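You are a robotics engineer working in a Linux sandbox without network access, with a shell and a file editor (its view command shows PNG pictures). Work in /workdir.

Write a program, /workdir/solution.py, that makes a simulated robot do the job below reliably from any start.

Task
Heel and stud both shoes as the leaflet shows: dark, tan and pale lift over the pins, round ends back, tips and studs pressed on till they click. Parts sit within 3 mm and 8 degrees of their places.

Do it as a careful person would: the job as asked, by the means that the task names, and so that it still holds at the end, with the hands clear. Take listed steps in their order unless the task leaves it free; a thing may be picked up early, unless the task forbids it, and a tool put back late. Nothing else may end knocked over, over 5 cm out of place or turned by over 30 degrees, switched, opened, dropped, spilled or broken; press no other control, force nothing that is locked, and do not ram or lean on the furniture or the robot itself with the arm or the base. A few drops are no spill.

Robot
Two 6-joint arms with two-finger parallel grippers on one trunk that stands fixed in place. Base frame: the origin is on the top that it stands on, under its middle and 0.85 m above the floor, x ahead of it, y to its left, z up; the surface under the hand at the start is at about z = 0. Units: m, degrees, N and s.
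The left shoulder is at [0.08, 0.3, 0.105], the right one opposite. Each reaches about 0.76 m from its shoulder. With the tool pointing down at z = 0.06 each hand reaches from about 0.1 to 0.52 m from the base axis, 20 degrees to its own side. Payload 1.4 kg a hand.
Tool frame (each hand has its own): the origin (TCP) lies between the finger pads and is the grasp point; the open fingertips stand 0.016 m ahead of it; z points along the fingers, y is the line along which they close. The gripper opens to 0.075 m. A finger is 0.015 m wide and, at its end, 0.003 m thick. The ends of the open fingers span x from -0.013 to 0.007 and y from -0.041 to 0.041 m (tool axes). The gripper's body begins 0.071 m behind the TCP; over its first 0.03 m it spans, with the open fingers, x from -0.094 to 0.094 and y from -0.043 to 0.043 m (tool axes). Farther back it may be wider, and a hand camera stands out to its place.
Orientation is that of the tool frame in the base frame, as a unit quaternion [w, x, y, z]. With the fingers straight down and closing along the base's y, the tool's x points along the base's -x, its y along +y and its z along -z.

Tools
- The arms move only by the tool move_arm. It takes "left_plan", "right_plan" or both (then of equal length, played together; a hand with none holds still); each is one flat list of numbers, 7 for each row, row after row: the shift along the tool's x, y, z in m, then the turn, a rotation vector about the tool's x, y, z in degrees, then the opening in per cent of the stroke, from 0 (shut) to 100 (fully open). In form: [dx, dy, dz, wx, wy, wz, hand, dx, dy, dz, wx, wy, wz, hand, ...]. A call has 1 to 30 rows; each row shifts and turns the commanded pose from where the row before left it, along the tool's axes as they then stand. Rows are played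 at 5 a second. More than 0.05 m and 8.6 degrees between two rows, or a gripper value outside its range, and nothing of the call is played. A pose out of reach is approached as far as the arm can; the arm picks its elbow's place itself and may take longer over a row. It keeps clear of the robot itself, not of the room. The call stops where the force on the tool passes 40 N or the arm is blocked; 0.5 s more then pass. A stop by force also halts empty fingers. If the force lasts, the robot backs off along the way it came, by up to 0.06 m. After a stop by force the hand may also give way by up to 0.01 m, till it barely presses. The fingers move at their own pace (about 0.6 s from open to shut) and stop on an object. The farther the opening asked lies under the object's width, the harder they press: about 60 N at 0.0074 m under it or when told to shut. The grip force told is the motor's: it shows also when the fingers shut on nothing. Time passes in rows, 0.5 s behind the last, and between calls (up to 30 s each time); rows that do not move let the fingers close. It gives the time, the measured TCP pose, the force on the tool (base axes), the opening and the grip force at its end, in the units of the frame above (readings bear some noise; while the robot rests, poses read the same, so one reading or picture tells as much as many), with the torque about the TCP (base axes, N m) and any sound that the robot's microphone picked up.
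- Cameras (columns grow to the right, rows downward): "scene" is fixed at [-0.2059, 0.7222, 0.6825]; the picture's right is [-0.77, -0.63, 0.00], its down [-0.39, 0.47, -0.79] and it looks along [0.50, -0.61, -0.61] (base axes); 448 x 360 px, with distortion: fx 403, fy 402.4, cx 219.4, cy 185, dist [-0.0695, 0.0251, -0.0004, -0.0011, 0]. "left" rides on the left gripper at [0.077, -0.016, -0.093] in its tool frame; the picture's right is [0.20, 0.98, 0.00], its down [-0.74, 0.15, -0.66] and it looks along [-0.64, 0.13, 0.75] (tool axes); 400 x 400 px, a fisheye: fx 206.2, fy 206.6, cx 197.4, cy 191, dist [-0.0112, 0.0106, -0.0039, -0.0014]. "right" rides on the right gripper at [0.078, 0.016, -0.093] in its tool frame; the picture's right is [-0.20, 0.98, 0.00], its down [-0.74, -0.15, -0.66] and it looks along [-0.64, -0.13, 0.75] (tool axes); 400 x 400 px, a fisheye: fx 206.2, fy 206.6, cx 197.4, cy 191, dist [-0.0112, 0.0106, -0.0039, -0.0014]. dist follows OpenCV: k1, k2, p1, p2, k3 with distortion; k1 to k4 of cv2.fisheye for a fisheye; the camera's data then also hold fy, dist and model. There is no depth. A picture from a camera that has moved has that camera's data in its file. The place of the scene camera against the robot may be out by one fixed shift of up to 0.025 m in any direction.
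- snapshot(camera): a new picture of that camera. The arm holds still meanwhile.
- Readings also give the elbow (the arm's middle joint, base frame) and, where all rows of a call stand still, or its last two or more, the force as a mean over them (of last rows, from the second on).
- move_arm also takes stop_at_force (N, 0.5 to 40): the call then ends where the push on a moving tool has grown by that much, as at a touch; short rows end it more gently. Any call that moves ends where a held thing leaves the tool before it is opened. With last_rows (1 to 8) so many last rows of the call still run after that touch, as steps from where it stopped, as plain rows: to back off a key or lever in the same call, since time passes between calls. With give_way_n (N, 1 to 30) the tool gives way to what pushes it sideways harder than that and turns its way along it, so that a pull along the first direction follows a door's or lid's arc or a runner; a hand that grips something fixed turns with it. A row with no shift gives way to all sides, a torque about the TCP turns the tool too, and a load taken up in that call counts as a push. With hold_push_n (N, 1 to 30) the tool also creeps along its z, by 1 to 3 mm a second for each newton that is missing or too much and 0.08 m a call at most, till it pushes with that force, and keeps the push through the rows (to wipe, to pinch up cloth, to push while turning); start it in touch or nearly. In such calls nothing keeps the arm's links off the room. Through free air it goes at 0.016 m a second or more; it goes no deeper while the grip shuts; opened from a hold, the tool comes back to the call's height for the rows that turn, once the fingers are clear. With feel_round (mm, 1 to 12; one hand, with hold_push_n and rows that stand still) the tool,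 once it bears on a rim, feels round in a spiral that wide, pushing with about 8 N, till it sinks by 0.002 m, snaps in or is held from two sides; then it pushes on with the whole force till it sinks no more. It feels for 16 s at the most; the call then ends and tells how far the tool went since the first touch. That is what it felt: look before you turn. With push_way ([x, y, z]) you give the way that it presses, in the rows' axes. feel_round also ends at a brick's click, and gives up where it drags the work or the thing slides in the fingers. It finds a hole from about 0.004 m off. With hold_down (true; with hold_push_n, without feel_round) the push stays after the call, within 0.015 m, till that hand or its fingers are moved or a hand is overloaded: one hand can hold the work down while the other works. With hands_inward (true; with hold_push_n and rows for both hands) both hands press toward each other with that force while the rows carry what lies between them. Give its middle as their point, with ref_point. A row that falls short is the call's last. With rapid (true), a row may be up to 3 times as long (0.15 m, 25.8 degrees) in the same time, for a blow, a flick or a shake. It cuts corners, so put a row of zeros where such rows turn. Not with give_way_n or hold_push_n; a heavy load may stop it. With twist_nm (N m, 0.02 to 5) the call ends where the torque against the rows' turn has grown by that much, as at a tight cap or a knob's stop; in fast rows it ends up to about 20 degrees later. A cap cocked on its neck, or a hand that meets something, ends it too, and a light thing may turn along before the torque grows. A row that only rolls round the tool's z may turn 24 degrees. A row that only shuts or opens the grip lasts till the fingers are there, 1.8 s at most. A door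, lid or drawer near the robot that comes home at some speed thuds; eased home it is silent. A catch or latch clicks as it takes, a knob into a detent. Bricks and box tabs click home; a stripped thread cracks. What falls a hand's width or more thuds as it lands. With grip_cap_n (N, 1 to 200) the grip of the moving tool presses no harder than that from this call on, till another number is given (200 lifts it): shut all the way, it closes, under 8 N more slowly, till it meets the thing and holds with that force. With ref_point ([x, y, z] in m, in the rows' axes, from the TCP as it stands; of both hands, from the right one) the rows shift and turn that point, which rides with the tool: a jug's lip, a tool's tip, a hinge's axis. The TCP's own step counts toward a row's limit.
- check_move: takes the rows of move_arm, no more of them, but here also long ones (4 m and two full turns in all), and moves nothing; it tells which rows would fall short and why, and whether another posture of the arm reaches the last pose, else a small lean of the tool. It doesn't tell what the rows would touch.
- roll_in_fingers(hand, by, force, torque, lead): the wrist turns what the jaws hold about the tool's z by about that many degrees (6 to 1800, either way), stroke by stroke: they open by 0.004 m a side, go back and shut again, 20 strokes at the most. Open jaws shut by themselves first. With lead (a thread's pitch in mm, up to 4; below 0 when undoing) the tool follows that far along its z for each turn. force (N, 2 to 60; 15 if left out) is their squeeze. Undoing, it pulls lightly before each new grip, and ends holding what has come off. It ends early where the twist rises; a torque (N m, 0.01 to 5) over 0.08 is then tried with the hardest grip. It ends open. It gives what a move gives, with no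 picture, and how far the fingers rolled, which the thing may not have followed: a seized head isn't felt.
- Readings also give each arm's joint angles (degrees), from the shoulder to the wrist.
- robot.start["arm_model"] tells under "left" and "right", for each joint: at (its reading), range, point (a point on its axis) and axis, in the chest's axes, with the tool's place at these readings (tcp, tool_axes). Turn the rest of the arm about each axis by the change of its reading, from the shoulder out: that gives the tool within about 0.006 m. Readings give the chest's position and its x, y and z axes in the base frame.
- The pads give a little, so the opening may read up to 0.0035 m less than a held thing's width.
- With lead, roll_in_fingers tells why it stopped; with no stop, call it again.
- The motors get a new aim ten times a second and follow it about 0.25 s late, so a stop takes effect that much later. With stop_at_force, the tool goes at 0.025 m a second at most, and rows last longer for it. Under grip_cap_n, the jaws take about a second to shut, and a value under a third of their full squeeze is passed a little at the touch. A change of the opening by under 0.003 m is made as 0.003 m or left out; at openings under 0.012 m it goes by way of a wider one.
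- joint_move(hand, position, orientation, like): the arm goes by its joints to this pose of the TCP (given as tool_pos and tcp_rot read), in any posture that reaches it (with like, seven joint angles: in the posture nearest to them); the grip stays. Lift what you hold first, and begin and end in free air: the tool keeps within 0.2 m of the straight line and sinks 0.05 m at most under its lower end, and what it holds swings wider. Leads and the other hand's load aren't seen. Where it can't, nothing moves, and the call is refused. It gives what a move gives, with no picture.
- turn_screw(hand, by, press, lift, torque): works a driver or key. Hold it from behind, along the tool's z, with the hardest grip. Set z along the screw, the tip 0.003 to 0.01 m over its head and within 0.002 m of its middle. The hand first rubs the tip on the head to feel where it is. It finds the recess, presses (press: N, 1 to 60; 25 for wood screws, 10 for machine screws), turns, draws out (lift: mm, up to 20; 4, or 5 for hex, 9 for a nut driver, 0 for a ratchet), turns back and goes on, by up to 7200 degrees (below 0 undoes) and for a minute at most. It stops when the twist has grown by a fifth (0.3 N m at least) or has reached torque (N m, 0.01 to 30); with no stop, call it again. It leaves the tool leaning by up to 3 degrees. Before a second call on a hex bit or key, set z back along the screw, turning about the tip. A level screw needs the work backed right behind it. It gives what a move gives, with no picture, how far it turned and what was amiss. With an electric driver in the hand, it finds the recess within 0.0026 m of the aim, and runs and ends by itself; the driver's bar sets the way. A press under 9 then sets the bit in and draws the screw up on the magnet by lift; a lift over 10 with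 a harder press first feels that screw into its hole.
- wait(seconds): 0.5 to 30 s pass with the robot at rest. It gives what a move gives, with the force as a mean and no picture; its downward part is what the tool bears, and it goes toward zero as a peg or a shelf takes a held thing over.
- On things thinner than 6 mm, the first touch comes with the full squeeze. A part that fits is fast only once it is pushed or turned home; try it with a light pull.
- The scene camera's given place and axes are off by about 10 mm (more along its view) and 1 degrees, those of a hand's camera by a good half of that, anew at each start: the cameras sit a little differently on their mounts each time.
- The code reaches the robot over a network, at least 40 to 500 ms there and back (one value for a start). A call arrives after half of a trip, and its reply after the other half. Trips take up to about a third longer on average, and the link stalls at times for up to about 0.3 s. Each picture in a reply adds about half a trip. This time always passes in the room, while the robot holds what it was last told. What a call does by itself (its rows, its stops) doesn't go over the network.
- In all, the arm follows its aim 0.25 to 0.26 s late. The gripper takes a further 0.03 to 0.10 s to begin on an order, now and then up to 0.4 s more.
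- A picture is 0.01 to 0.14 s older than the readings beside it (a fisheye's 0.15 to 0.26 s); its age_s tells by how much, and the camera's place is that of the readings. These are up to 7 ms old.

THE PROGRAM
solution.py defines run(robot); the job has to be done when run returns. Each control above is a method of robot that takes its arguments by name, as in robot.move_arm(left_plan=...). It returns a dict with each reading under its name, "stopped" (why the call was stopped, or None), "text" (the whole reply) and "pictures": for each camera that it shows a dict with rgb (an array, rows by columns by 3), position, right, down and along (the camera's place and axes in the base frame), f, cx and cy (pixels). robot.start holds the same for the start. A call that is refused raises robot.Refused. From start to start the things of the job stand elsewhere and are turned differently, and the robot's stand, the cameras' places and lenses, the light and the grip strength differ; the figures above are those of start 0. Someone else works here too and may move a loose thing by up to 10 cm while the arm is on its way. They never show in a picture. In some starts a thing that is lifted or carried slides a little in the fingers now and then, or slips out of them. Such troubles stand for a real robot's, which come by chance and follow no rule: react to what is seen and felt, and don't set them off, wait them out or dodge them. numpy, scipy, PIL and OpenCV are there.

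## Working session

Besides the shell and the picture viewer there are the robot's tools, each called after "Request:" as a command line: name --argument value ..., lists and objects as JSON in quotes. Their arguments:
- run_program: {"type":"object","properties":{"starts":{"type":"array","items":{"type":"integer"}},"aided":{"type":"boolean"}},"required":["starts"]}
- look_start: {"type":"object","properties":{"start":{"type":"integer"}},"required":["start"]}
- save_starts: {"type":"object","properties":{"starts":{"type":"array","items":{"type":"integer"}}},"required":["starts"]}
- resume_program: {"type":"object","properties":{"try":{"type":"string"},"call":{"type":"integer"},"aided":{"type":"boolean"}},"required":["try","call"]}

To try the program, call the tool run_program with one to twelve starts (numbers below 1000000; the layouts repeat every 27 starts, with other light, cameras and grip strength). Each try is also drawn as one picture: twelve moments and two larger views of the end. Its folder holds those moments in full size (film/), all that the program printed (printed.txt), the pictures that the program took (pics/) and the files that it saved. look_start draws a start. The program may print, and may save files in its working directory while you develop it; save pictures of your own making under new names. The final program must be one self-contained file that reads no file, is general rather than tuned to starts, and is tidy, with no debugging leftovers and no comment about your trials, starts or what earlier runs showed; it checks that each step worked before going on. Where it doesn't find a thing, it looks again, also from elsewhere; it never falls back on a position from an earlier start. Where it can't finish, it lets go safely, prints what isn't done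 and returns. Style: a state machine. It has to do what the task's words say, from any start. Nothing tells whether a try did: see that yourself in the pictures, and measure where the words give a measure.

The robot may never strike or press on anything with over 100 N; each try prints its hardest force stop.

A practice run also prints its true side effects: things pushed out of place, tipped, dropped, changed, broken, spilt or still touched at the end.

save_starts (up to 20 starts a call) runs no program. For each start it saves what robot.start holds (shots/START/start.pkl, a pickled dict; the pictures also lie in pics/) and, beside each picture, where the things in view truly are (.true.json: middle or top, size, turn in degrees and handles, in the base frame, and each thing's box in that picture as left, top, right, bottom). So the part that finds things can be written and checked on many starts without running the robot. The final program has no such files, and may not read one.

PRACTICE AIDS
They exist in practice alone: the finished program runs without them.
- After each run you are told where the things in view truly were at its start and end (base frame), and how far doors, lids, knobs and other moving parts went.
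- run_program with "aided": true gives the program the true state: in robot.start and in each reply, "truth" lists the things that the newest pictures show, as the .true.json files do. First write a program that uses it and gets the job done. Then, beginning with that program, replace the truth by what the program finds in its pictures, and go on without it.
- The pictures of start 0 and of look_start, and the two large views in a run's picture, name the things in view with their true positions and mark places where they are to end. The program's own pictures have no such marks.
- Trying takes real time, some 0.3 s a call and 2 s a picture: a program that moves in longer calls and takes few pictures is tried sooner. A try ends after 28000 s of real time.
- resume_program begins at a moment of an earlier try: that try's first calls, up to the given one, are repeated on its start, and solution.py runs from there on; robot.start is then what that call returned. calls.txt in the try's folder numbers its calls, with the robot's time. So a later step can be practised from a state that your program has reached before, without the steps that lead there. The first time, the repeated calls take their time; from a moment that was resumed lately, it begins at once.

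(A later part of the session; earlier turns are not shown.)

```bash
cd /workdir; cat > summ.py <<'E'
import json,glob,pickle,sys
for s in map(int,sys.argv[1:]):
    d=pickle.load(open(f'shots/{s}/start.pkl','rb'))
    t={}
    for c in ('scene','left','right'):
        for x in json.load(open(f'shots/{s}/pics/000_{c}.true.json'))['things']:
            t[(x['name'],tuple(x['centre']))]=x
    t=list(t.values())
    def f(x):
        c=x['centre']
        return '(%d,%d,%d|%s/%s)'%(c[0]*1000,c[1]*1000,c[2]*1000,'%d'%x['yaw'] if 'yaw' in x else '?',x.get('tilt'))
    print('==',s,'jack',[f(x) for x in t if 'jack' in x['name']], set(x['name'] for x in t)-{'shoe jack','sole stud','dark heel lift','tan heel lift','pale heel lift','rubber heel tip'})
    print('  ',' '.join(x['name'][0]+f(x) for x in sorted(t,key=lambda x:x['name']) if 'heel' in x['name']))
    st=[x for x in t if 'stud' in x['name']]
    print('  ',len(st),' '.join(f(x) for x in st))
E
python3 summ.py $(seq 0 26); cat shots/5/pics/000_scene.true.json | head -c 1500
```

```text
== 0 jack ['(235,58,70|-90/0)'] set()
   d(171,415,10|-176/11) d(309,268,13|-90/0) p(395,363,13|-90/0) p(228,268,13|-90/0) r(274,442,13|44/0) r(357,458,13|-90/0) t(268,351,13|-106/0) t(394,268,13|-90/0)
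   7 (249,-220,16|-133/0) (148,-218,8|173/180) (371,-157,8|-109/0) (364,-321,8|48/180) (367,-244,8|-81/0) (245,-403,8|-95/0) (331,-163,16|159/0)
== 1 jack ['(234,44,70|-90/0)'] set()
   d(220,346,13|138/0) d(309,268,13|-90/0) p(408,395,13|95/0) p(228,268,13|-90/0) r(229,462,13|77/0) r(312,449,13|29/0) t(311,363,13|-90/0) t(394,268,13|-90/0)
   7 (185,-285,16|68/0) (267,-299,15|11/41) (137,-188,8|147/0) (318,-335,16|38/0) (253,-356,16|127/0) (385,-360,8|-87/0) (322,-394,8|-167/0)
== 2 jack ['(278,57,70|-87/0)'] set()
   d(174,373,5|-152/0) d(360,268,13|-90/0) p(446,363,13|-90/0) p(278,268,13|-90/0) r(317,458,13|-90/0) r(407,458,13|-90/0) t(361,363,13|-90/0) t(445,268,13|-90/0)
   7 (303,-252,17|-89/90) (303,-208,17|94/90) (420,-327,8|107/0) (407,-356,8|-153/180) (218,-150,8|126/0) (317,-410,10|-7/161) (381,-404,8|-106/0)
== 3 jack ['(235,58,70|-90/0)'] set()
   d(150,358,9|-165/8) d(303,274,13|-92/0) p(389,383,13|-64/0) p(227,258,13|103/0) r(165,468,9|-51/10) r(307,466,13|60/0) t(308,369,13|-92/0) t(388,271,13|-92/0)
   7 (221,-153,8|-109/180) (157,-198,8|151/0) (260,-191,16|-154/0) (220,-133,8|87/0) (372,-153,8|-114/0) (342,-328,8|-68/0) (250,-353,16|111/0)
== 4 jack ['(231,53,70|-91/0)'] set()
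   d(175,343,11|165/10) d(310,268,13|-90/0) p(402,340,13|-5/0) p(228,268,13|-90/0) r(190,462,13|92/0) r(357,458,13|-90/0) t(311,363,13|-90/0) t(394,268,13|-90/0)
   7 (152,-229,8|28/180) (183,-293,16|20/0) (358,-199,8|-30/0) (277,-152,9|-177/90) (169,-157,8|-168/0) (313,-252,15|-12/41) (257,-303,17|-94/90)
== 5 jack ['(235,58,70|-90/0)'] {'shoe leaflet', 'label printer print button'}
   d(310,268,13|-90/0) p(409,362,13|1/0) p(228,268,13|-90/0) r(267,458,13|-90/0) r(357,458,13|-90/0) t(269,388,13|-16/0) t(395,268,13|-90/0)
   6 (264,-225,16|127/0) (185,-284,16|-84/0) (299,-136,8|158/180) (381,-251,8|-112/0) (322,-324,17|86/90) (352,-173,8|-89/0)
== 6 jack ['(279,45,70|-92/0)'] set()
   d(239,280,13|-144/0) d(359,268,13|-90/0) p(445,363,13|-90/0) p(235,471,13|140/13) r(317,458,13|-90/0) r(415,453,13|4/0) t(360,363,13|-90/0) t(444,268,13|-90/0)
   7 (211,-235,9|-91/90) (270,-247,20|-90/0) (301,-278,16|89/0) (408,-373,8|126/180) (315,-410,8|153/180) (396,-322,8|62/0) (357,-405,8|21/0)
== 7 jack ['(235,58,70|-90/0)'] set()
   d(186,453,13|168/0) d(309,268,13|-90/0) p(399,348,13|123/0) p(228,268,13|-90/0) r(267,458,13|-90/0) r(368,462,13|70/0) t(247,362,13|123/0) t(394,268,13|-90/0)
   7 (176,-162,8|99/0) (252,-297,16|167/0) (254,-248,16|-172/0) (144,-215,8|83/0) (325,-149,8|168/180) (249,-349,16|-137/0) (126,-155,8|-67/0)
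== 8 jack ['(235,58,70|-90/0)'] {'shoe leaflet', 'label printer print button'}
   d(197,349,13|73/0) d(309,268,13|-90/0) p(395,363,13|-90/0) p(228,268,13|-90/0) r(197,476,13|145/0) r(357,458,13|-90/0) t(310,363,13|-90/0) t(394,268,13|-90/0)
   5 (257,-214,16|52/0) (253,-298,17|-92/90) (318,-391,8|-121/0) (373,-398,8|-19/0) (343,-193,8|-113/0)
== 9 jack ['(228,58,70|-90/0)'] {'label printer print button'}
   d(181,397,12|-141/15) d(310,268,13|-90/0) p(396,363,13|-90/0) p(228,268,13|-90/0) r(267,458,13|-90/0) r(367,443,13|44/0) t(306,353,13|-136/0) t(394,268,13|-90/0)
   6 (164,-212,8|-162/0) (133,-259,8|119/0) (344,-212,9|87/90) (317,-150,8|-52/0) (357,-380,8|-71/0) (359,-169,8|126/0)
== 10 jack ['(232,44,70|-89/0)'] set()
   d(195,372,13|-58/0) d(309,268,13|-90/0) p(395,363,13|-90/0) p(228,268,13|-90/0) r(193,472,13|173/0) r(370,473,13|55/0) t(310,363,13|-90/0) t(389,290,13|-176/0)
   7 (172,-169,8|-126/0) (265,-278,16|-50/0) (328,-250,16|28/0) (379,-387,8|31/0) (295,-138,8|-95/180) (364,-175,8|102/0) (315,-409,10|180/152)
== 11 jack ['(235,58,70|-90/0)'] set()
   d(191,349,13|23/0) d(310,268,13|-90/0) p(396,363,13|-90/0) p(233,255,13|15/0) r(267,458,13|-90/0) r(357,458,13|-90/0) t(285,349,13|-68/0) t(395,268,13|-90/0)
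   7 (165,-265,9|88/90) (243,-194,15|141/41) (262,-258,16|151/0) (358,-364,8|-4/0) (326,-320,16|-7/0) (325,-150,8|3/0) (371,-318,8|-123/0)
== 12 jack ['(235,58,70|-90/0)'] {'label printer print button'}
   d(315,377,13|10/0) p(396,363,13|-90/0) p(263,269,13|-14/0) r(238,449,13|178/0) r(231,349,13|-41/0) t(317,456,13|20/0) t(389,288,13|61/0)
   7 (249,-199,16|25/0) (169,-191,8|177/0) (347,-360,8|-143/0) (290,-388,8|138/0) (227,-392,8|-159/0) (187,-152,8|-43/0) (271,-155,8|129/0)
== 13 jack ['(235,58,70|-90/0)'] set()
   d(190,356,13|-139/0) d(309,268,13|-90/0) p(395,363,13|-90/0) p(228,268,13|-90/0) r(276,471,13|-58/0) r(357,458,13|-90/0) t(311,363,13|-90/0) t(394,268,13|-90/0)
   7 (171,-171,8|81/0) (164,-206,8|25/0) (252,-246,17|94/90) (367,-311,8|171/180) (361,-249,8|150/180) (303,-142,8|124/0) (231,-401,8|-24/0)
== 14 jack ['(229,43,70|-89/0)'] {'label printer print button'}
   d(187,406,13|125/0) d(305,264,13|-91/0) p(212,246,13|38/0) r(267,455,12|-91/0) r(340,439,13|101/0) t(299,347,13|-68/0) t(390,262,13|-91/0)
   7 (259,-296,16|83/0) (152,-199,8|42/180) (351,-246,9|89/90) (366,-146,8|17/0) (259,-405,8|126/0) (350,-377,8|-116/0) (383,-337,8|-130/0)
== 15 jack ['(234,58,70|-91/0)'] set()
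   d(212,310,13|73/0) d(309,268,13|-90/0) p(395,389,13|-160/0) p(168,466,10|-135/11) r(257,472,13|30/0) r(357,458,13|-90/0) t(310,363,13|-90/0) t(394,268,13|-90/0)
   7 (151,-200,8|24/0) (257,-217,16|-154/0) (220,-297,20|-90/0) (326,-334,16|132/0) (349,-259,9|90/90) (148,-262,8|124/0) (326,-225,16|-163/0)
== 16 jack ['(235,58,70|-90/0)'] set()
   d(177,457,12|58/10) d(310,268,13|-90/0) p(396,363,13|-90/0) p(228,268,13|-90/0) r(267,458,13|-90/0) r(357,458,13|-90/0) t(311,363,13|-90/0) t(394,268,13|-90/0)
   7 (163,-225,8|88/180) (167,-180,8|-147/180) (181,-301,8|-111/0) (348,-376,8|-166/0) (145,-246,8|21/0) (266,-147,8|33/0) (336,-168,8|5/0)
== 17 jack ['(234,33,70|-90/0)'] set()
   d(198,358,13|57/0) d(310,268,13|-90/0) p(396,363,13|-90/0) p(228,268,13|-90/0) r(267,458,13|-90/0) r(357,458,13|-90/0) t(311,363,13|-90/0) t(395,268,13|-90/0)
   7 (243,-257,15|-111/41) (164,-191,8|-93/0) (275,-396,8|32/0) (380,-330,8|9/0) (316,-256,16|-122/0) (129,-156,8|122/0) (255,-310,16|50/0)
== 18 jack ['(235,58,70|-90/0)'] set()
   d(189,350,13|32/0) d(308,282,13|0/0) p(395,363,13|-90/0) p(242,469,13|-100/0) r(134,239,5|176/0) r(329,466,13|179/0) t(223,250,13|-80/0) t(390,288,13|-177/0)
   7 (161,-148,8|144/180) (151,-215,8|-59/0) (354,-316,8|107/0) (385,-367,8|37/0) (369,-233,8|-173/0) (318,-156,8|-133/0) (262,-158,8|21/0)
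== 19 jack ['(285,58,70|-90/0)'] set()
   d(184,291,5|131/0) d(359,268,13|-90/0) p(446,394,13|-34/0) p(284,250,13|-3/0) r(282,359,13|-15/0) r(356,394,13|173/0) t(244,471,13|-73/0) t(442,287,13|78/0)
   7 (188,-160,8|-99/180) (209,-217,8|38/0) (285,-197,15|90/41) (370,-218,16|-66/0) (419,-154,8|120/0) (401,-300,8|25/0) (426,-365,8|19/0)
== 20 jack ['(285,58,70|-90/0)'] set()
   d(230,357,12|69/11) d(357,287,13|-73/0) p(446,363,13|-90/0) p(266,255,13|-171/0) r(317,458,13|-90/0) r(425,462,13|88/0) t(374,377,13|80/0) t(445,268,13|-90/0)
   7 (270,-197,20|-90/0) (236,-235,16|-126/0) (270,-297,20|-90/0) (307,-390,8|-44/0) (418,-242,8|160/0) (372,-337,16|92/0) (402,-289,8|-128/0)
== 21 jack ['(232,45,70|-92/0)'] set()
   d(197,361,13|124/0) d(309,268,13|-90/0) p(395,363,13|-90/0) p(227,268,13|-90/0) r(223,466,13|-30/0) r(303,453,13|-64/0) t(310,363,13|-90/0) t(394,268,13|-90/0)
   7 (251,-301,15|122/41) (155,-263,8|-62/0) (252,-237,16|151/0) (357,-182,8|3/0) (240,-408,8|-46/0) (368,-321,8|145/0) (315,-291,16|8/0)
== 22 jack ['(235,58,70|-90/0)'] {'label printer print button'}
   d(310,268,13|-90/0) p(396,363,13|-90/0) p(228,268,13|-90/0) r(267,458,13|-90/0) r(364,438,13|44/0) t(307,351,13|151/0) t(395,268,13|-90/0)
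   7 (182,-176,16|153/0) (248,-186,16|-73/0) (382,-334,8|-151/0) (302,-397,8|76/0) (264,-144,8|16/0) (363,-155,8|-72/0) (356,-382,8|-5/0)
== 23 jack ['(235,58,70|-90/0)'] set()
   d(192,399,13|-2/0) d(309,268,13|-90/0) p(395,363,13|-90/0) p(228,268,13|-90/0) r(281,433,13|-12/0) r(357,458,13|-90/0) t(311,363,13|-90/0) t(394,268,13|-90/0)
   7 (163,-202,8|-36/0) (254,-266,16|-26/0) (369,-396,8|-48/0) (228,-141,8|32/0) (159,-408,8|80/0) (362,-283,8|-34/180) (357,-221,8|60/0)
== 24 jack ['(283,45,70|-88/0)'] set()
   d(233,364,13|167/13) d(236,463,13|-47/0) p(445,363,13|-90/0) p(277,268,13|-90/0) r(394,438,13|98/0) r(342,368,13|72/0) t(185,239,5|-162/0) t(444,268,13|-90/0)
   7 (317,-176,15|-132/41) (245,-284,16|-116/0) (391,-410,8|148/0) (300,-303,16|39/0) (307,-362,16|-6/0) (189,-159,8|79/0) (381,-146,8|-1/0)
== 25 jack ['(285,58,70|-90/0)'] {'heel board'}
   d(174,276,5|-122/0) d(359,268,13|-90/0) h(360,363,4|-90/0) p(445,363,13|-90/0) p(313,379,13|34/0) r(317,458,13|-90/0) r(407,458,13|-90/0) t(224,477,11|-140/12) t(444,268,13|-90/0)
   6 (276,-136,8|-137/180) (309,-261,16|86/0) (391,-403,8|-82/0) (212,-134,8|20/0) (416,-293,8|117/0) (305,-360,16|-176/0)
== 26 jack ['(235,58,70|-90/0)'] set()
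   d(211,379,13|-95/0) d(310,268,13|-90/0) p(396,363,13|-90/0) p(228,268,13|-90/0) r(267,458,13|-90/0) r(357,458,13|-90/0) t(303,343,13|-105/0) t(395,268,13|-90/0)
   7 (257,-177,16|-119/0) (197,-288,15|-149/41) (236,-389,8|-97/0) (362,-304,8|8/0) (326,-196,16|-6/0) (143,-150,8|13/0) (368,-189,8|39/0)
{"time_s": 0.0, "things": [{"name": "shoe jack", "centre": [0.235, 0.058, 0.07], "size": [0.281, 0.235, 0.14], "yaw": -90.0, "tilt": 0, "foot_top_z": [0.0, 0.14], "box": [156, 147, 244, 248]}, {"name": "tan heel lift", "centre": [0.269, 0.388, 0.013], "size": [0.054, 0.055, 0.01], "yaw": -16.0, "tilt": 0, "foot_top_z": [0.008, 0.018], "box": [162, 148, 179, 160]}, {"name": "pale heel lift", "centre": [0.409, 0.362, 0.013], "size": [0.05, 0.053, 0.01], "yaw": 1.0, "tilt": 0, "foot_top_z": [0.008, 0.018], "box": [201, 140, 218, 148]}, {"name": "dark heel lift", "centre": [0.31, 0.268, 0.013], "size": [0.058, 0.057, 0.01], "yaw": -90.0, "tilt": 0, "foot_top_z": [0.008, 0.018]}, {"name": "tan heel lift", "centre": [0.395, 0.268, 0.013], "size": [0.054, 0.055, 0.01], "yaw": -90.0, "tilt": 0, "foot_top_z": [0.008, 0.018], "box": [222, 157, 231, 165]}, {"name": "pale heel lift", "centre": [0.228, 0.268, 0.013], "size": [0.05, 0.053, 0.01], "yaw": -90.0, "tilt": 0, "foot_top_z": [0.008, 0.018]}, {"name": "rubber heel tip", "centre": [0.267, 0.458, 0.013], "size": [0.047, 0.052, 0.009], "yaw": -90.0, "tilt": 0, "foot_top_z": [0.008, 0.017], "box": [156, 139, 172, 150]}, {"name": "sole stud", "centre": [0.264, -0.225, 0.016], "size": [0.018, 0.018, 0.016], "yaw": 127.0, "tilt": 0, "foot_top_z": [0.008, 0.024], "box": [271, 261, 278, 269]}, {"name": "sole stud", "centre": [0.185, -0.284, 0.016], "size": [0.018, 0.018, 0.016], "yaw": -84.0, "tilt": 0, "foot_top_z": [0.008, 0.024], "box":
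```

```bash
cd /workdir; python3 - <<'E'
import cv2,numpy as np
ims=[cv2.imread(f'shots/{s}/pics/000_{c}.png') for s,c in ((0,'left'),(0,'right'),(2,'left'),(2,'right'))]
ims=[cv2.resize(i,None,fx=2,fy=2,interpolation=cv2.INTER_CUBIC) for i in ims]
cv2.imwrite('tmp/a.png',np.vstack([np.hstack(ims[i*2:i*2+2]) for i in range(2)]))
E
cat > solution.py <<'E'
import numpy as np, pickle, time
from scipy.spatial.transform import Rotation as Rot

def R_of(q): return Rot.from_quat([q[1],q[2],q[3],q[0]]).as_matrix()
def run(robot):
    print([a for a in dir(robot) if not a.startswith('_')])
    import inspect
    for a in dir(robot):
        if not a.startswith('_') and callable(getattr(robot,a)):
            try: print(a, inspect.signature(getattr(robot,a)), getattr(robot,a).__doc__)
            except Exception as e: print(a,e)
    log=[]
    def show(tag,r):
        print(tag, r['clock'], r['left_tool_pos'], r['left_tcp_rot'], r['left_force'], r['left_joint angles'], r['stopped'], list(r.get('pictures',{})))
        log.append((tag,r))
    r=robot.move_arm(left_plan=[0,0,0,0,0,0,100]); show('zero',r); print(r['text'])
    r=robot.move_arm(left_plan=[0,0,0,0,0,0,100]); show('zero',r)
    r=robot.move_arm(left_plan=[0.02,0,-0.02,0,0,0,100]*4); show('back',r)
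    for i in range(6):
        r=robot.move_arm(left_plan=[0.001,0,0,0,0,0,100]); show('1mm',r)
    for i in range(6):
        r=robot.move_arm(left_plan=[-0.001,0,0,0,0,0,100]); show('-1mm',r)
    r=robot.move_arm(left_plan=[0,0,0,0,4,0,100]*4); show('tilt',r)
    r=robot.snapshot(camera='left'); show('snap',r) if 'clock' in r else print(r.keys()); print(r['text'])
    r=robot.wait(seconds=0.5); show('wait',r); print(r['text'])
    r=robot.check_move(left_plan=[0.1,0,0,0,0,0,100, -0.8,0,0,0,0,0,100]); print(r)
    pickle.dump(log,open('log.pkl','wb'))
E
```

```text
(no output)
```

View /workdir/tmp/a.png

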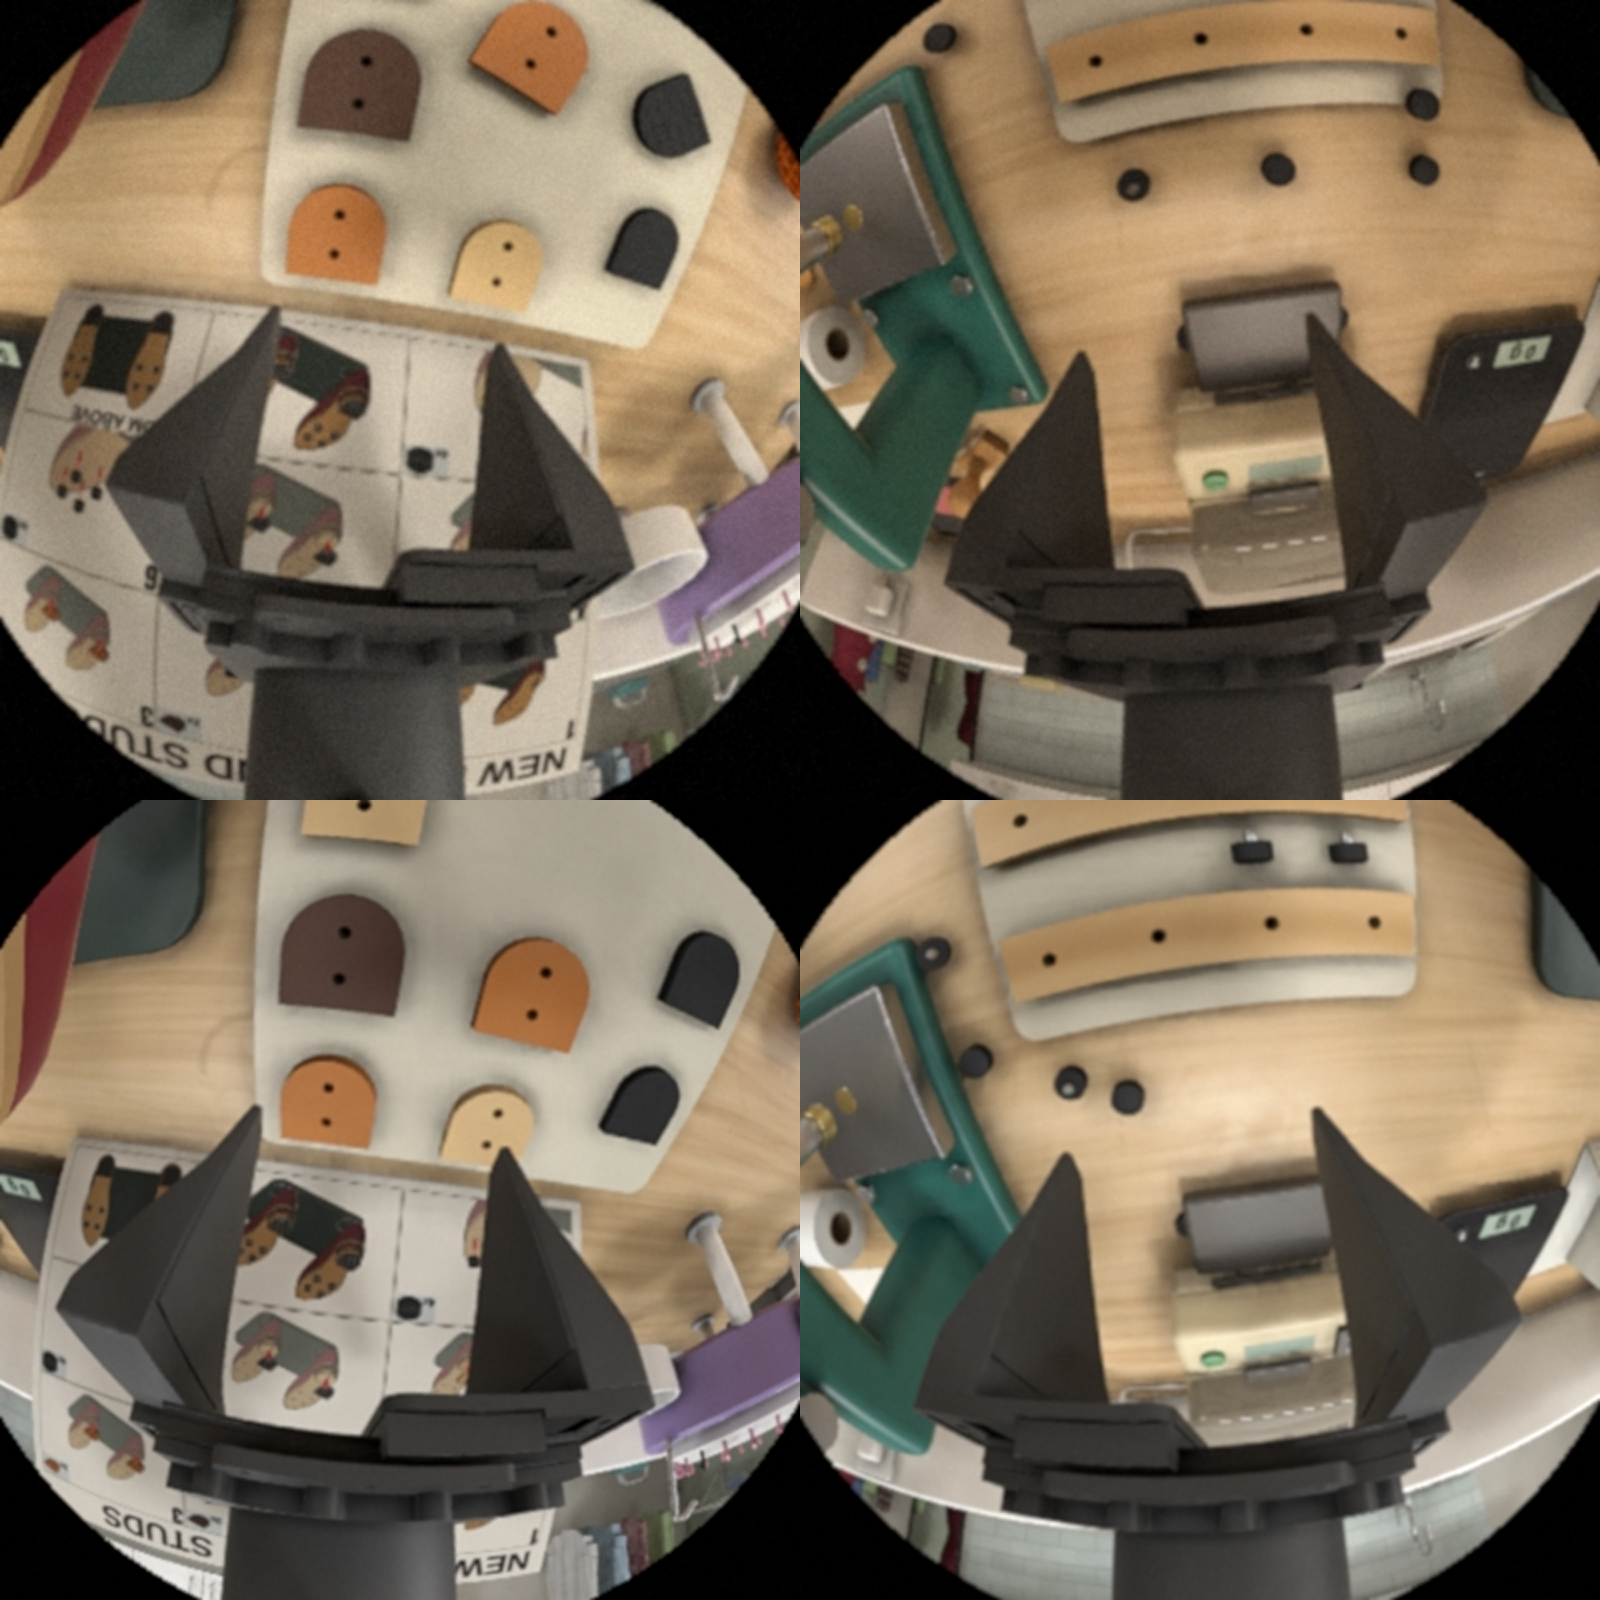

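Request:
run_program --starts '[0]' --aided true

```text
start 0: the program ran to its end; ended at 17 s after 19 calls; force stops 0; side effects: none; picture: runs/004_start0/film.png
truly, at the start (base frame, m): shoe jack middle [0.235, 0.058, 0.07], turned -90.0 degrees; dark heel lift middle [0.171, 0.415, 0.01], turned -176.0 degrees; tan heel lift middle [0.268, 0.351, 0.013], turned -106.0 degrees; pale heel lift middle [0.395, 0.363, 0.013], turned -90.0 degrees; dark heel lift middle [0.309, 0.268, 0.013], turned -90.0 degrees; tan heel lift middle [0.394, 0.268, 0.013], turned -90.0 degrees; pale heel lift middle [0.228, 0.268, 0.013], turned -90.0 degrees; rubber heel tip middle [0.274, 0.442, 0.013], turned 44.0 degrees; sole stud middle [0.249, -0.22, 0.016], turned -133.0 degrees; sole stud middle [0.148, -0.218, 0.008], turned 173.0 degrees; sole stud middle [0.371, -0.157, 0.008], turned -109.0 degrees; rubber heel tip middle [0.357, 0.458, 0.013], turned -90.0 degrees; sole stud middle [0.364, -0.321, 0.008], turned 48.0 degrees; sole stud middle [0.367, -0.244, 0.008], turned -81.0 degrees; sole stud middle [0.245, -0.403, 0.008], turned -95.0 degrees; sole stud middle [0.331, -0.163, 0.016], turned 159.0 degrees
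truly, at the end (base frame, m): shoe jack middle [0.235, 0.058, 0.07], turned -90.0 degrees; dark heel lift middle [0.171, 0.415, 0.01], turned -176.0 degrees; tan heel lift middle [0.268, 0.351, 0.013], turned -106.0 degrees; pale heel lift middle [0.395, 0.363, 0.013], turned -90.0 degrees; dark heel lift middle [0.309, 0.268, 0.013], turned -90.0 degrees; tan heel lift middle [0.394, 0.268, 0.013], turned -90.0 degrees; pale heel lift middle [0.228, 0.268, 0.013], turned -90.0 degrees; rubber heel tip middle [0.274, 0.442, 0.013], turned 44.0 degrees; sole stud middle [0.249, -0.22, 0.016], turned -133.0 degrees; sole stud middle [0.148, -0.218, 0.008], turned 173.0 degrees; sole stud middle [0.371, -0.157, 0.008], turned -109.0 degrees; rubber heel tip middle [0.357, 0.458, 0.013], turned -90.0 degrees; sole stud middle [0.364, -0.321, 0.008], turned 48.0 degrees; sole stud middle [0.367, -0.244, 0.008], turned -81.0 degrees; sole stud middle [0.245, -0.403, 0.008], turned -95.0 degrees; sole stud middle [0.331, -0.163, 0.016], turned 159.0 degrees
'left hand would fall short': 'row 2 (row 2: joint 4 at its end (1 is at the shoulder); short by 0.691 m and 0.0 degrees; no clear posture reaches the last pose from here)', 'truth': [{'name': 'shoe jack', 'centre': [0.235, 0.058, 0.07], 'size': [0.281, 0.235, 0.14], 'yaw': -90.0, 'tilt': 0, 'foot_top_z': [0.0, 0.14]}, {'name': 'dark heel lift', 'centre': [0.171, 0.415, 0.01], 'size': [0.058, 0.057, 0.01], 'yaw': -176.0, 'tilt': 11, 'foot_top_z': [0.0, 0.021]}, {'name': 'tan heel lift', 'centre': [0.268, 0.351, 0.013], 'size': [0.054, 0.055, 0.01], 'yaw': -106.0, 'tilt': 0, 'foot_top_z': [0.008, 0.018]}, {'name': 'pale heel lift', 'centre': [0.395, 0.363, 0.013], 'size': [0.05, 0.053, 0.01], 'yaw': -90.0, 'tilt': 0, 'foot_top_z':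 [0.008, 0.018]}, {'name': 'dark heel lift', 'centre': [0.309, 0.268, 0.013], 'size': [0.058, 0.057, 0.01], 'yaw': -90.0, 'tilt': 0, 'foot_top_z': [0.008, 0.018]}, {'name': 'tan heel lift', 'centre': [0.394, 0.268, 0.013], 'size': [0.054, 0.055, 0.01], 'yaw': -90.0, 'tilt': 0, 'foot_top_z': [0.008, 0.018]}, {'name': 'pale heel lift', 'centre': [0.228, 0.268, 0.013], 'size': [0.05, 0.053, 0.01], 'yaw': -90.0, 'tilt': 0, 'foot_top_z': [0.008, 0.018]}, {'name': 'rubber heel tip', 'centre': [0.274, 0.442, 0.013], 'size': [0.047, 0.052, 0.009], 'yaw': 44.0, 'tilt': 0, 'foot_top_z': [0.008, 0.017]}, {'name': 'sole stud', 'centre': [0.249, -0.22, 0.016], 'size': [0.018, 0.018, 0.016], 'yaw': -133.0, 'tilt': 0, 'foot_top_z': [0.008, 0.024]}, {'name': 'sole stud', 'centre': [0.148, -0.218, 0.008], 'size': [0.018, 0.018, 0.016], 'yaw': 173.0, 'tilt': 180, 'foot_top_z': [0.0, 0.016]}, {'name': 'sole stud', 'centre': [0.371, -0.157, 0.008], 'size': [0.018, 0.018, 0.016], 'yaw': -109.0, 'tilt': 0, 'foot_top_z': [0.0, 0.016]}, {'name': 'rubber heel tip', 'centre': [0.357, 0.458, 0.013], 'size': [0.047, 0.052, 0.009], 'yaw': -90.0, 'tilt': 0, 'foot_top_z': [0.008, 0.017]}, {'name': 'sole stud', 'centre': [0.364, -0.321, 0.008], 'size': [0.018, 0.018, 0.016], 'yaw': 48.0, 'tilt': 180, 'foot_top_z': [0.0, 0.016]}, {'name': 'sole stud', 'centre': [0.367, -0.244, 0.008], 'size': [0.018, 0.018, 0.016], 'yaw': -81.0, 'tilt': 0, 'foot_top_z': [0.0, 0.016]}, {'name': 'sole stud', 'centre': [0.245, -0.403, 0.008], 'size': [0.018, 0.018, 0.016], 'yaw': -95.0, 'tilt': 0, 'foot_top_z': [0.0, 0.016]}, {'name': 'sole stud', 'centre': [0.331, -0.163, 0.016], 'size': [0.018, 0.018, 0.016], 'yaw': 159.0, 'tilt': 0, 'foot_top_z': [0.008, 0.024]}], 'pictures': {}}
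```

```bash
cd /workdir; ls runs/004_start0 runs/004_start0/*/; cut -c1-420 runs/004_start0/printed.txt; cut -c1-200 runs/004_start0/calls.txt | head
```

```text
runs/004_start0:
calls.txt
film
film.png
log.pkl
pics
printed.txt
solution.py

runs/004_start0/film/:
00_0s.png
01_0s.png
02_5s.png
03_5s.png
04_5s.png
05_11s.png
06_11s.png
07_17s.png
08_17s.png
09_17s.png
10_17s.png
11_17s.png

runs/004_start0/pics/:
000_left.json
000_left.png
000_right.json
000_right.png
000_scene.json
000_scene.png
019_left.json
019_left.png
['Refused', 'start']
Refused no signature found for builtin type <class '__main__.Refused'>
zero 0.8 [0.3979, 0.2951, 0.1296] [-0.003, 0.0, 1.0, -0.004] [-0.5, 0.0, 0.1] [0.5, 25.2, 0.0, 72.8, 82.4, 89.5, 0.5] None []
clock: 0.8
left_tool_pos: [0.3979, 0.2951, 0.1296]
left_tcp_rot: [-0.003, 0.0, 1.0, -0.004]
left_force: [-0.5, 0.0, 0.1]
left_mean force: [0.06, -0.17, 0.37]
left_moment: [-0.01, -0.01, -0.01]
left_opening: 0.0749
left_grasp_force: 0.0
left_joint angles: [0.5, 25.2, 0.0, 72.8, 82.4, 89.5, 0.5]
left_elbow: [0.1921, 0.299, 0.3441]
right_tool_pos: [0.3964, -0.2949, 0.1316]
right_tcp_rot: [-0.004, 0.0, 1.0, 0.003]
right_force: [-0.8, -0.3, 0.4]
right_mean force: [-0.11, -0.21, -0.28]
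right_moment: [-0.02, 0.0, -0.01]
right_opening: 0.0749
right_grasp_force: 0.0
right_joint angles: [0.6, 25.0, 0.0, 72.6, 82.9, 89.6, 0.6]
right_elbow: [0.1919, -0.2991, 0.344]
left joints allow a turn about the tool's z of: [120.0, -120.0]
chest position: [-0.0002, 0.0001, 0.105]
chest axes: [[1.0, 0.0, 0.0], [0.0, 1.0, 0.0], [0.0, 0.0, 1.0]]
zero 1.8 [0.3979, 0.2951, 0.1296] [-0.003, 0.0, 1.0, -0.004] [0.0, 0.0, -0.3] [0.5, 25.2, 0.0, 72.8, 82.4, 89.5, 0.5] None []
back 3.1 [0.3666, 0.2961, 0.1642] [0.009, -0.001, 1.0, -0.004] [2.3, -0.4, -1.2] [0.4, 17.3, 0.0, 75.4, 86.2, 89.5, 0.5] None []
1mm 4.1 [0.3651, 0.2956, 0.1641] [0.008, 0.0, 1.0, -0.004] [4.1, 0.2, 1.1] [0.5, 17.1, 0.0, 75.7, 86.2, 89.5, 0.5] None []
1mm 5.0 [0.3642, 0.2951, 0.1645] [0.008, 0.001, 1.0, -0.004] [7.9, -0.4, 3.5] [0.6, 16.9, 0.0, 75.9, 86.2, 89.5, 0.5] None []
1mm 6.0 [0.3627, 0.2959, 0.1643] [0.006, -0.001, 1.0, -0.004] [5.5, 0.0, 1.0] [0.4, 16.7, 0.0, 76.3, 86.3, 89.5, 0.5] None []
1mm 6.9 [0.3622, 0.2957, 0.1651] [0.008, 0.0, 1.0, -0.004] [4.7, -0.1, 1.2] [0.5, 16.5, 0.0, 76.3, 86.3, 89.5, 0.5] None []
1mm 7.9 [0.3606, 0.296, 0.1648] [0.006, -0.001, 1.0, -0.004] [5.4, -0.7, 1.0] [0.4, 16.2, 0.0, 76.8, 86.3, 89.5, 0.5] None []
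1mm 8.8 [0.3592, 0.296, 0.1648] [0.005, 0.0, 1.0, -0.004] [5.1, -0.4, 1.4] [0.5, 15.9, 0.0, 77.1, 86.3, 89.5, 0.5] None []
-1mm 9.8 [0.3592, 0.2961, 0.1648] [0.005, -0.001, 1.0, -0.004] [3.5, -0.6, 0.9] [0.4, 15.9, 0.0, 77.1, 86.3, 89.5, 0.5] None []
-1mm 10.7 [0.3592, 0.2957, 0.1646] [0.005, 0.0, 1.0, -0.004] [-1.9, -1.1, -1.6] [0.5, 16.0, 0.0, 77.2, 86.3, 89.5, 0.5] None []
-1mm 11.7 [0.3592, 0.2963, 0.1646] [0.005, -0.001, 1.0, -0.004] [-2.1, -0.9, -3.7] [0.4, 16.0, 0.0, 77.2, 86.3, 89.5, 0.5] None []
-1mm 12.6 [0.3595, 0.2958, 0.1652] [0.007, 0.0, 1.0, -0.004] [-5.9, 0.7, -3.4] [0.5, 16.0, 0.0, 77.0, 86.3, 89.5, 0.5] None []
-1mm 13.6 [0.361, 0.2962, 0.1661] [0.01, -0.001, 1.0, -0.004] [-7.8, -0.9, -5.7] [0.4, 16.0, 0.0, 76.7, 86.2, 89.5, 0.5] None []
-1mm 14.5 [0.3617, 0.2952, 0.1669] [0.011, 0.001, 1.0, -0.004] [-1.4, 0.3, -0.9] [0.6, 16.0, 0.0, 76.4, 86.2, 89.6, 0.5] None []
tilt 15.4 [0.3618, 0.2954, 0.167] [0.011, 0.0, 1.0, -0.004] [-2.1, 0.1, -2.9] [0.5, 16.0, 0.0, 76.4, 86.2, 89.5, 0.5] None []
dict_keys(['stopped', 'text', 'taken', 'truth', 'pictures'])
taken
wait 17.1 [0.3618, 0.2954, 0.167] [0.011, 0.0, 1.0, -0.004] [-3.7, -0.3, -3.1] [0.5, 16.0, 0.0, 76.4, 86.2, 89.5, 0.5] None []
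clock: 17.1
left_tool_pos: [0.3618, 0.2954, 0.167]
left_tcp_rot: [0.011, 0.0, 1.0, -0.004]
left_force: [-3.7, -0.3, -3.1]
left_mean force: [-2.95, 0.15, -2.65]
left_moment: [-0.02, -0.15, -0.02]
left_opening: 0.0749
left_grasp_force: 0.1
left_joint angles: [0.5, 16.0, 0.0, 76.4, 86.2, 89.5, 0.5]
left_elbow: [0.153, 0.299, 0.3589]
right_tool_pos: [0.3964, -0.295, 0.1316]
right_tcp_rot: [-0.004, 0.0, 1.0, 0.003]
right_force: [-0.2, -0.8, 1.2]
right_mean force: [0.08, 0.05, 0.08]
right_moment: [-0.03, -0.01, 0.03]
right_opening: 0.0749
right_grasp_force: 0.1
right_joint angles: [0.5, 25.0, 0.0, 72.6, 82.9, 89.6, 0.6]
right_elbow: [0.1919, -0.2991, 0.344]
chest position: [-0.0002, 0.0001, 0.105]
chest axes: [[1.0, 0.0, 0.0], [0.0, 1.0, 0.0], [0.0, 0.0, 1.0]]
{'stopped': None, 'text': 'left hand would fall short: row 2 (row 2: joint 4 at its end (1 is at the shoulder); short by 0.691 m and 0.0 degrees; no clear posture reaches the last pose from here)', 'left hand would fall short': 'row 2 (row 2: joint 4 at its end (1 is at the shoulder); short by 0.691 m and 0.0 degrees; no clear posture reaches the last pose from here)', 'truth': [{'name': 'shoe jack', 'centre': [0.235
1 0.8 s move_arm
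2 1.8 s move_arm
3 3.1 s move_arm
4 4.1 s move_arm
5 5.0 s move_arm
6 6.0 s move_arm
7 6.9 s move_arm
8 7.9 s move_arm
9 8.8 s move_arm
10 9.8 s move_arm
```

```bash
cd /workdir; mkdir -p dev; cat > dev/kin.py <<'E'
import numpy as np
from scipy.spatial.transform import Rotation

UP = np.array([0.0, 0.0, 1.0])

def unit(v):
    v = np.asarray(v, float)
    return v / np.linalg.norm(v)

def rot(vec):
    return Rotation.from_rotvec(np.asarray(vec, float)).as_matrix()

def rotvec(R):
    return Rotation.from_matrix(R).as_rotvec()

def turn(axis, degrees):
    return rot(unit(axis) * np.radians(degrees))

def pose(R=None, p=None):
    T = np.eye(4)
    if R is not None:
        T[:3, :3] = R
    if p is not None:
        T[:3, 3] = p
    return T

def inv(T):
    return pose(T[:3, :3].T, -T[:3, :3].T @ T[:3, 3])

def apply(T, pts):
    return np.asarray(pts, float) @ T[:3, :3].T + T[:3, 3]

class Chain:
    UPPER, FORE, BEND, WRIST, HAND, CRANK, REACH0 = 0.264, 0.2522, 13.76, 0.0744, 0.1656, 0.044, 0.02
    LOW = np.array([-148, -88, 2, -88, 2, -118.0])
    HIGH = np.array([173, 118, 175, 88, 178, 118.0])

    def __init__(self, side):
        self.s = 1.0 if side == 'left' else -1.0
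        self.base = np.array([0.06, 0.3 * self.s, 0.105])

    def frames(self, q):
        s = self.s
        R = turn(UP, -s * q[0])
        Y = [0, 1, 0]
        shoulder = self.base + R @ [self.REACH0, 0, 0]
        elbow = shoulder + R @ turn(Y, q[1]) @ UP * self.UPPER
        wrist = elbow + R @ turn(Y, q[1] + q[2] - self.BEND) @ UP * self.FORE
        R = R @ turn(Y, q[1] + q[2] + q[3])
        knuckle = wrist + R @ UP * self.WRIST
        R = R @ turn([1, 0, 0], -s * (q[4] - 90)) @ turn(UP, -s * q[5])
        return pose(R, knuckle + R @ [self.CRANK, 0, self.HAND]), np.array([shoulder, elbow, wrist, knuckle])

    def fk(self, q):
        return self.frames(q)[0]

    def ik(self, T):
        s, R = self.s, T[:3, :3]
        w = T[:3, 3] - R @ [self.CRANK, 0, self.HAND] - self.base
        yaw = np.arctan2(w[1], w[0])
        c, n = np.cos(yaw), np.sin(yaw)
        L = np.array([[c, n, 0], [-n, c, 0], [0, 0, 1]]) @ R
        pitch = np.arctan2(L[0, 2], L[2, 2]) % (2 * np.pi)
        side = -np.arcsin(np.clip(L[1, 2], -1, 1))
        roll = np.arctan2(L[1, 0], L[1, 1])
        r = np.hypot(w[0], w[1]) - self.REACH0 - self.WRIST * np.sin(pitch)
        z = w[2] - self.WRIST * np.cos(pitch)
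        cosine = (r * r + z * z - self.UPPER ** 2 - self.FORE ** 2) / (2 * self.UPPER * self.FORE)
        if abs(cosine) > 1:
            return None
        bend = np.arccos(cosine)
        lift = np.arctan2(r, z) - np.arctan2(self.FORE * np.sin(bend), self.UPPER + self.FORE * cosine)
        yaw, lift, bend, pitch, side, roll = np.degrees([yaw, lift, bend, pitch, side, roll])
        bend += self.BEND
        return np.array([-s * yaw, lift, bend, pitch - lift - bend, 90 - s * side, -s * roll])

    def margin(self, T):
        q = self.ik(T)
        return -99.0 if q is None else float(np.min(np.minimum(q - self.LOW, self.HIGH - q)))

def tool_pose(p, heading, lean=0.0, roll=0.0):
    """Fingers down, leaning forward by lean toward the compass heading (camera behind)."""
    R = turn(UP, heading) @ turn([0, 1, 0], 180 - lean) @ turn(UP, roll)
    return pose(R, p)
E
cat > tmp/t.py <<'E'
import sys; sys.path.insert(0,'dev')
from kin import *
import pickle
d=pickle.load(open('shots/0/start.pkl','rb'))
rng=np.random.default_rng(0)
for side in ('left','right'):
    m=d['arm_model'][side]; ch=Chain(side)
    for k in range(4):
        q=np.array([0,25,73,60,90,0.])+rng.uniform(-40,40,6)*(k>0)
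        q7=np.insert(q,2,0)
        T=pose(np.array(m['tool_axes']).T,m['tcp'])
        for j in range(6,-1,-1):
            if j==2: continue
            R=turn(m['axis'][j],q7[j]-m['at'][j]); p=np.array(m['point'][j])
            T=pose(R,p-R@p)@T
        T[2,3]+=0.105
        F=ch.fk(q)
        print(side,np.round((T-F)[:3,3]*1000,2),np.round(np.degrees(rotvec(T[:3,:3]@F[:3,:3].T)),2),np.abs(ch.ik(F)-q).max())
L,Rr=Chain('left'),Chain('right')
def tab(ch,name,p):
    v=np.array(p)-ch.base; h=np.degrees(np.arctan2(v[1],v[0]))
    print(name,p,'radial',round(h),[ (l,round(ch.margin(tool_pose(p,h,l)))) for l in (-45,-30,-15,0,10,20,30,45,60,75)])
tab(L,'L heel L',[0.15,0.14,0.175]);tab(L,'L heel R',[0.15,-0.04,0.175]);tab(L,'L heel R',[0.2,-0.05,0.175])
tab(Rr,'R fore L',[0.38,0.15,0.15]);tab(Rr,'R fore R',[0.33,-0.04,0.15])
for p in ([0.13,-0.15,0.02],[0.135,-0.26,0.02],[0.16,-0.41,0.02],[0.25,-0.25,0.02],[0.42,-0.15,0.02]): tab(Rr,'stud',p)
for p in ([0.134,0.239,0.02],[0.15,0.36,0.02],[0.17,0.47,0.02],[0.3,0.3,0.02],[0.44,0.46,0.02]): tab(L,'lift',p)
E
python3 tmp/t.py
```

```text
left [ 0.17 -0.02 -0.22] [ 0. -0. -0.] 1.4210854715202004e-14
left [-0.03  0.29 -0.19] [-0.  0.  0.] 4.263256414560601e-14
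left [ 0.35  0.18 -0.02] [0.01 0.   0.  ] 7.105427357601002e-15
left [0.23 0.22 0.11] [0.01 0.   0.  ] 1.4210854715202004e-14
right [ 0.15  0.02 -0.24] [0.   0.   0.01] 1.4210854715202004e-14
right [ 0.26  0.05 -0.16] [0.   0.   0.01] 7.105427357601002e-14
right [-0.09 -0.08 -0.24] [0. 0. 0.] 6.394884621840902e-14
right [ 0.06  0.28 -0.22] [0.01 0.   0.01] 1.4210854715202004e-14
L heel L [0.15, 0.14, 0.175] radial -61 [(-45, -27), (-30, -19), (-15, -9), (0, 1), (10, 7), (20, 15), (30, 22), (45, 32), (60, 21), (75, 4)]
L heel R [0.15, -0.04, 0.175] radial -75 [(-45, -99), (-30, -99), (-15, -99), (0, -8), (10, 7), (20, 20), (30, 34), (45, 54), (60, 44), (75, 28)]
L heel R [0.2, -0.05, 0.175] radial -68 [(-45, -99), (-30, -99), (-15, -99), (0, -15), (10, 4), (20, 19), (30, 33), (45, 55), (60, 48), (75, 32)]
R fore L [0.38, 0.15, 0.15] radial 55 [(-45, -99), (-30, -99), (-15, -99), (0, -99), (10, -99), (20, -99), (30, -99), (45, 51), (60, 81), (75, 65)]
R fore R [0.33, -0.04, 0.15] radial 44 [(-45, -99), (-30, -99), (-15, -99), (0, -5), (10, 11), (20, 25), (30, 39), (45, 60), (60, 43), (75, 27)]
stud [0.13, -0.15, 0.02] radial 65 [(-45, 7), (-30, 17), (-15, 27), (0, 37), (10, 31), (20, 24), (30, 17), (45, 7), (60, -14), (75, -60)]
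stud [0.135, -0.26, 0.02] radial 28 [(-45, 16), (-30, 22), (-15, 26), (0, 24), (10, 20), (20, 17), (30, 12), (45, -62), (60, -62), (75, -62)]
stud [0.16, -0.41, 0.02] radial -48 [(-45, 9), (-30, 18), (-15, 27), (0, 35), (10, 28), (20, 22), (30, 15), (45, 7), (60, -23), (75, -62)]
stud [0.25, -0.25, 0.02] radial 15 [(-45, 2), (-30, 14), (-15, 26), (0, 37), (10, 36), (20, 28), (30, 20), (45, 8), (60, -3), (75, -49)]
stud [0.42, -0.15, 0.02] radial 23 [(-45, -99), (-30, -99), (-15, -2), (0, 23), (10, 38), (20, 53), (30, 59), (45, 41), (60, 26), (75, 15)]
lift [0.134, 0.239, 0.02] radial -39 [(-45, 15), (-30, 21), (-15, 27), (0, 26), (10, 21), (20, 17), (30, 14), (45, -11), (60, -62), (75, -62)]
lift [0.15, 0.36, 0.02] radial 34 [(-45, 13), (-30, 21), (-15, 27), (0, 28), (10, 23), (20, 18), (30, 14), (45, -6), (60, -62), (75, -62)]
lift [0.17, 0.47, 0.02] radial 57 [(-45, 1), (-30, 13), (-15, 25), (0, 37), (10, 37), (20, 29), (30, 21), (45, 9), (60, -3), (75, -44)]
lift [0.3, 0.3, 0.02] radial 0 [(-45, -5), (-30, 9), (-15, 23), (0, 37), (10, 45), (20, 36), (30, 27), (45, 13), (60, -1), (75, -15)]
lift [0.44, 0.46, 0.02] radial 23 [(-45, -99), (-30, -99), (-15, -15), (0, 19), (10, 35), (20, 51), (30, 64), (45, 47), (60, 31), (75, 20)]
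```

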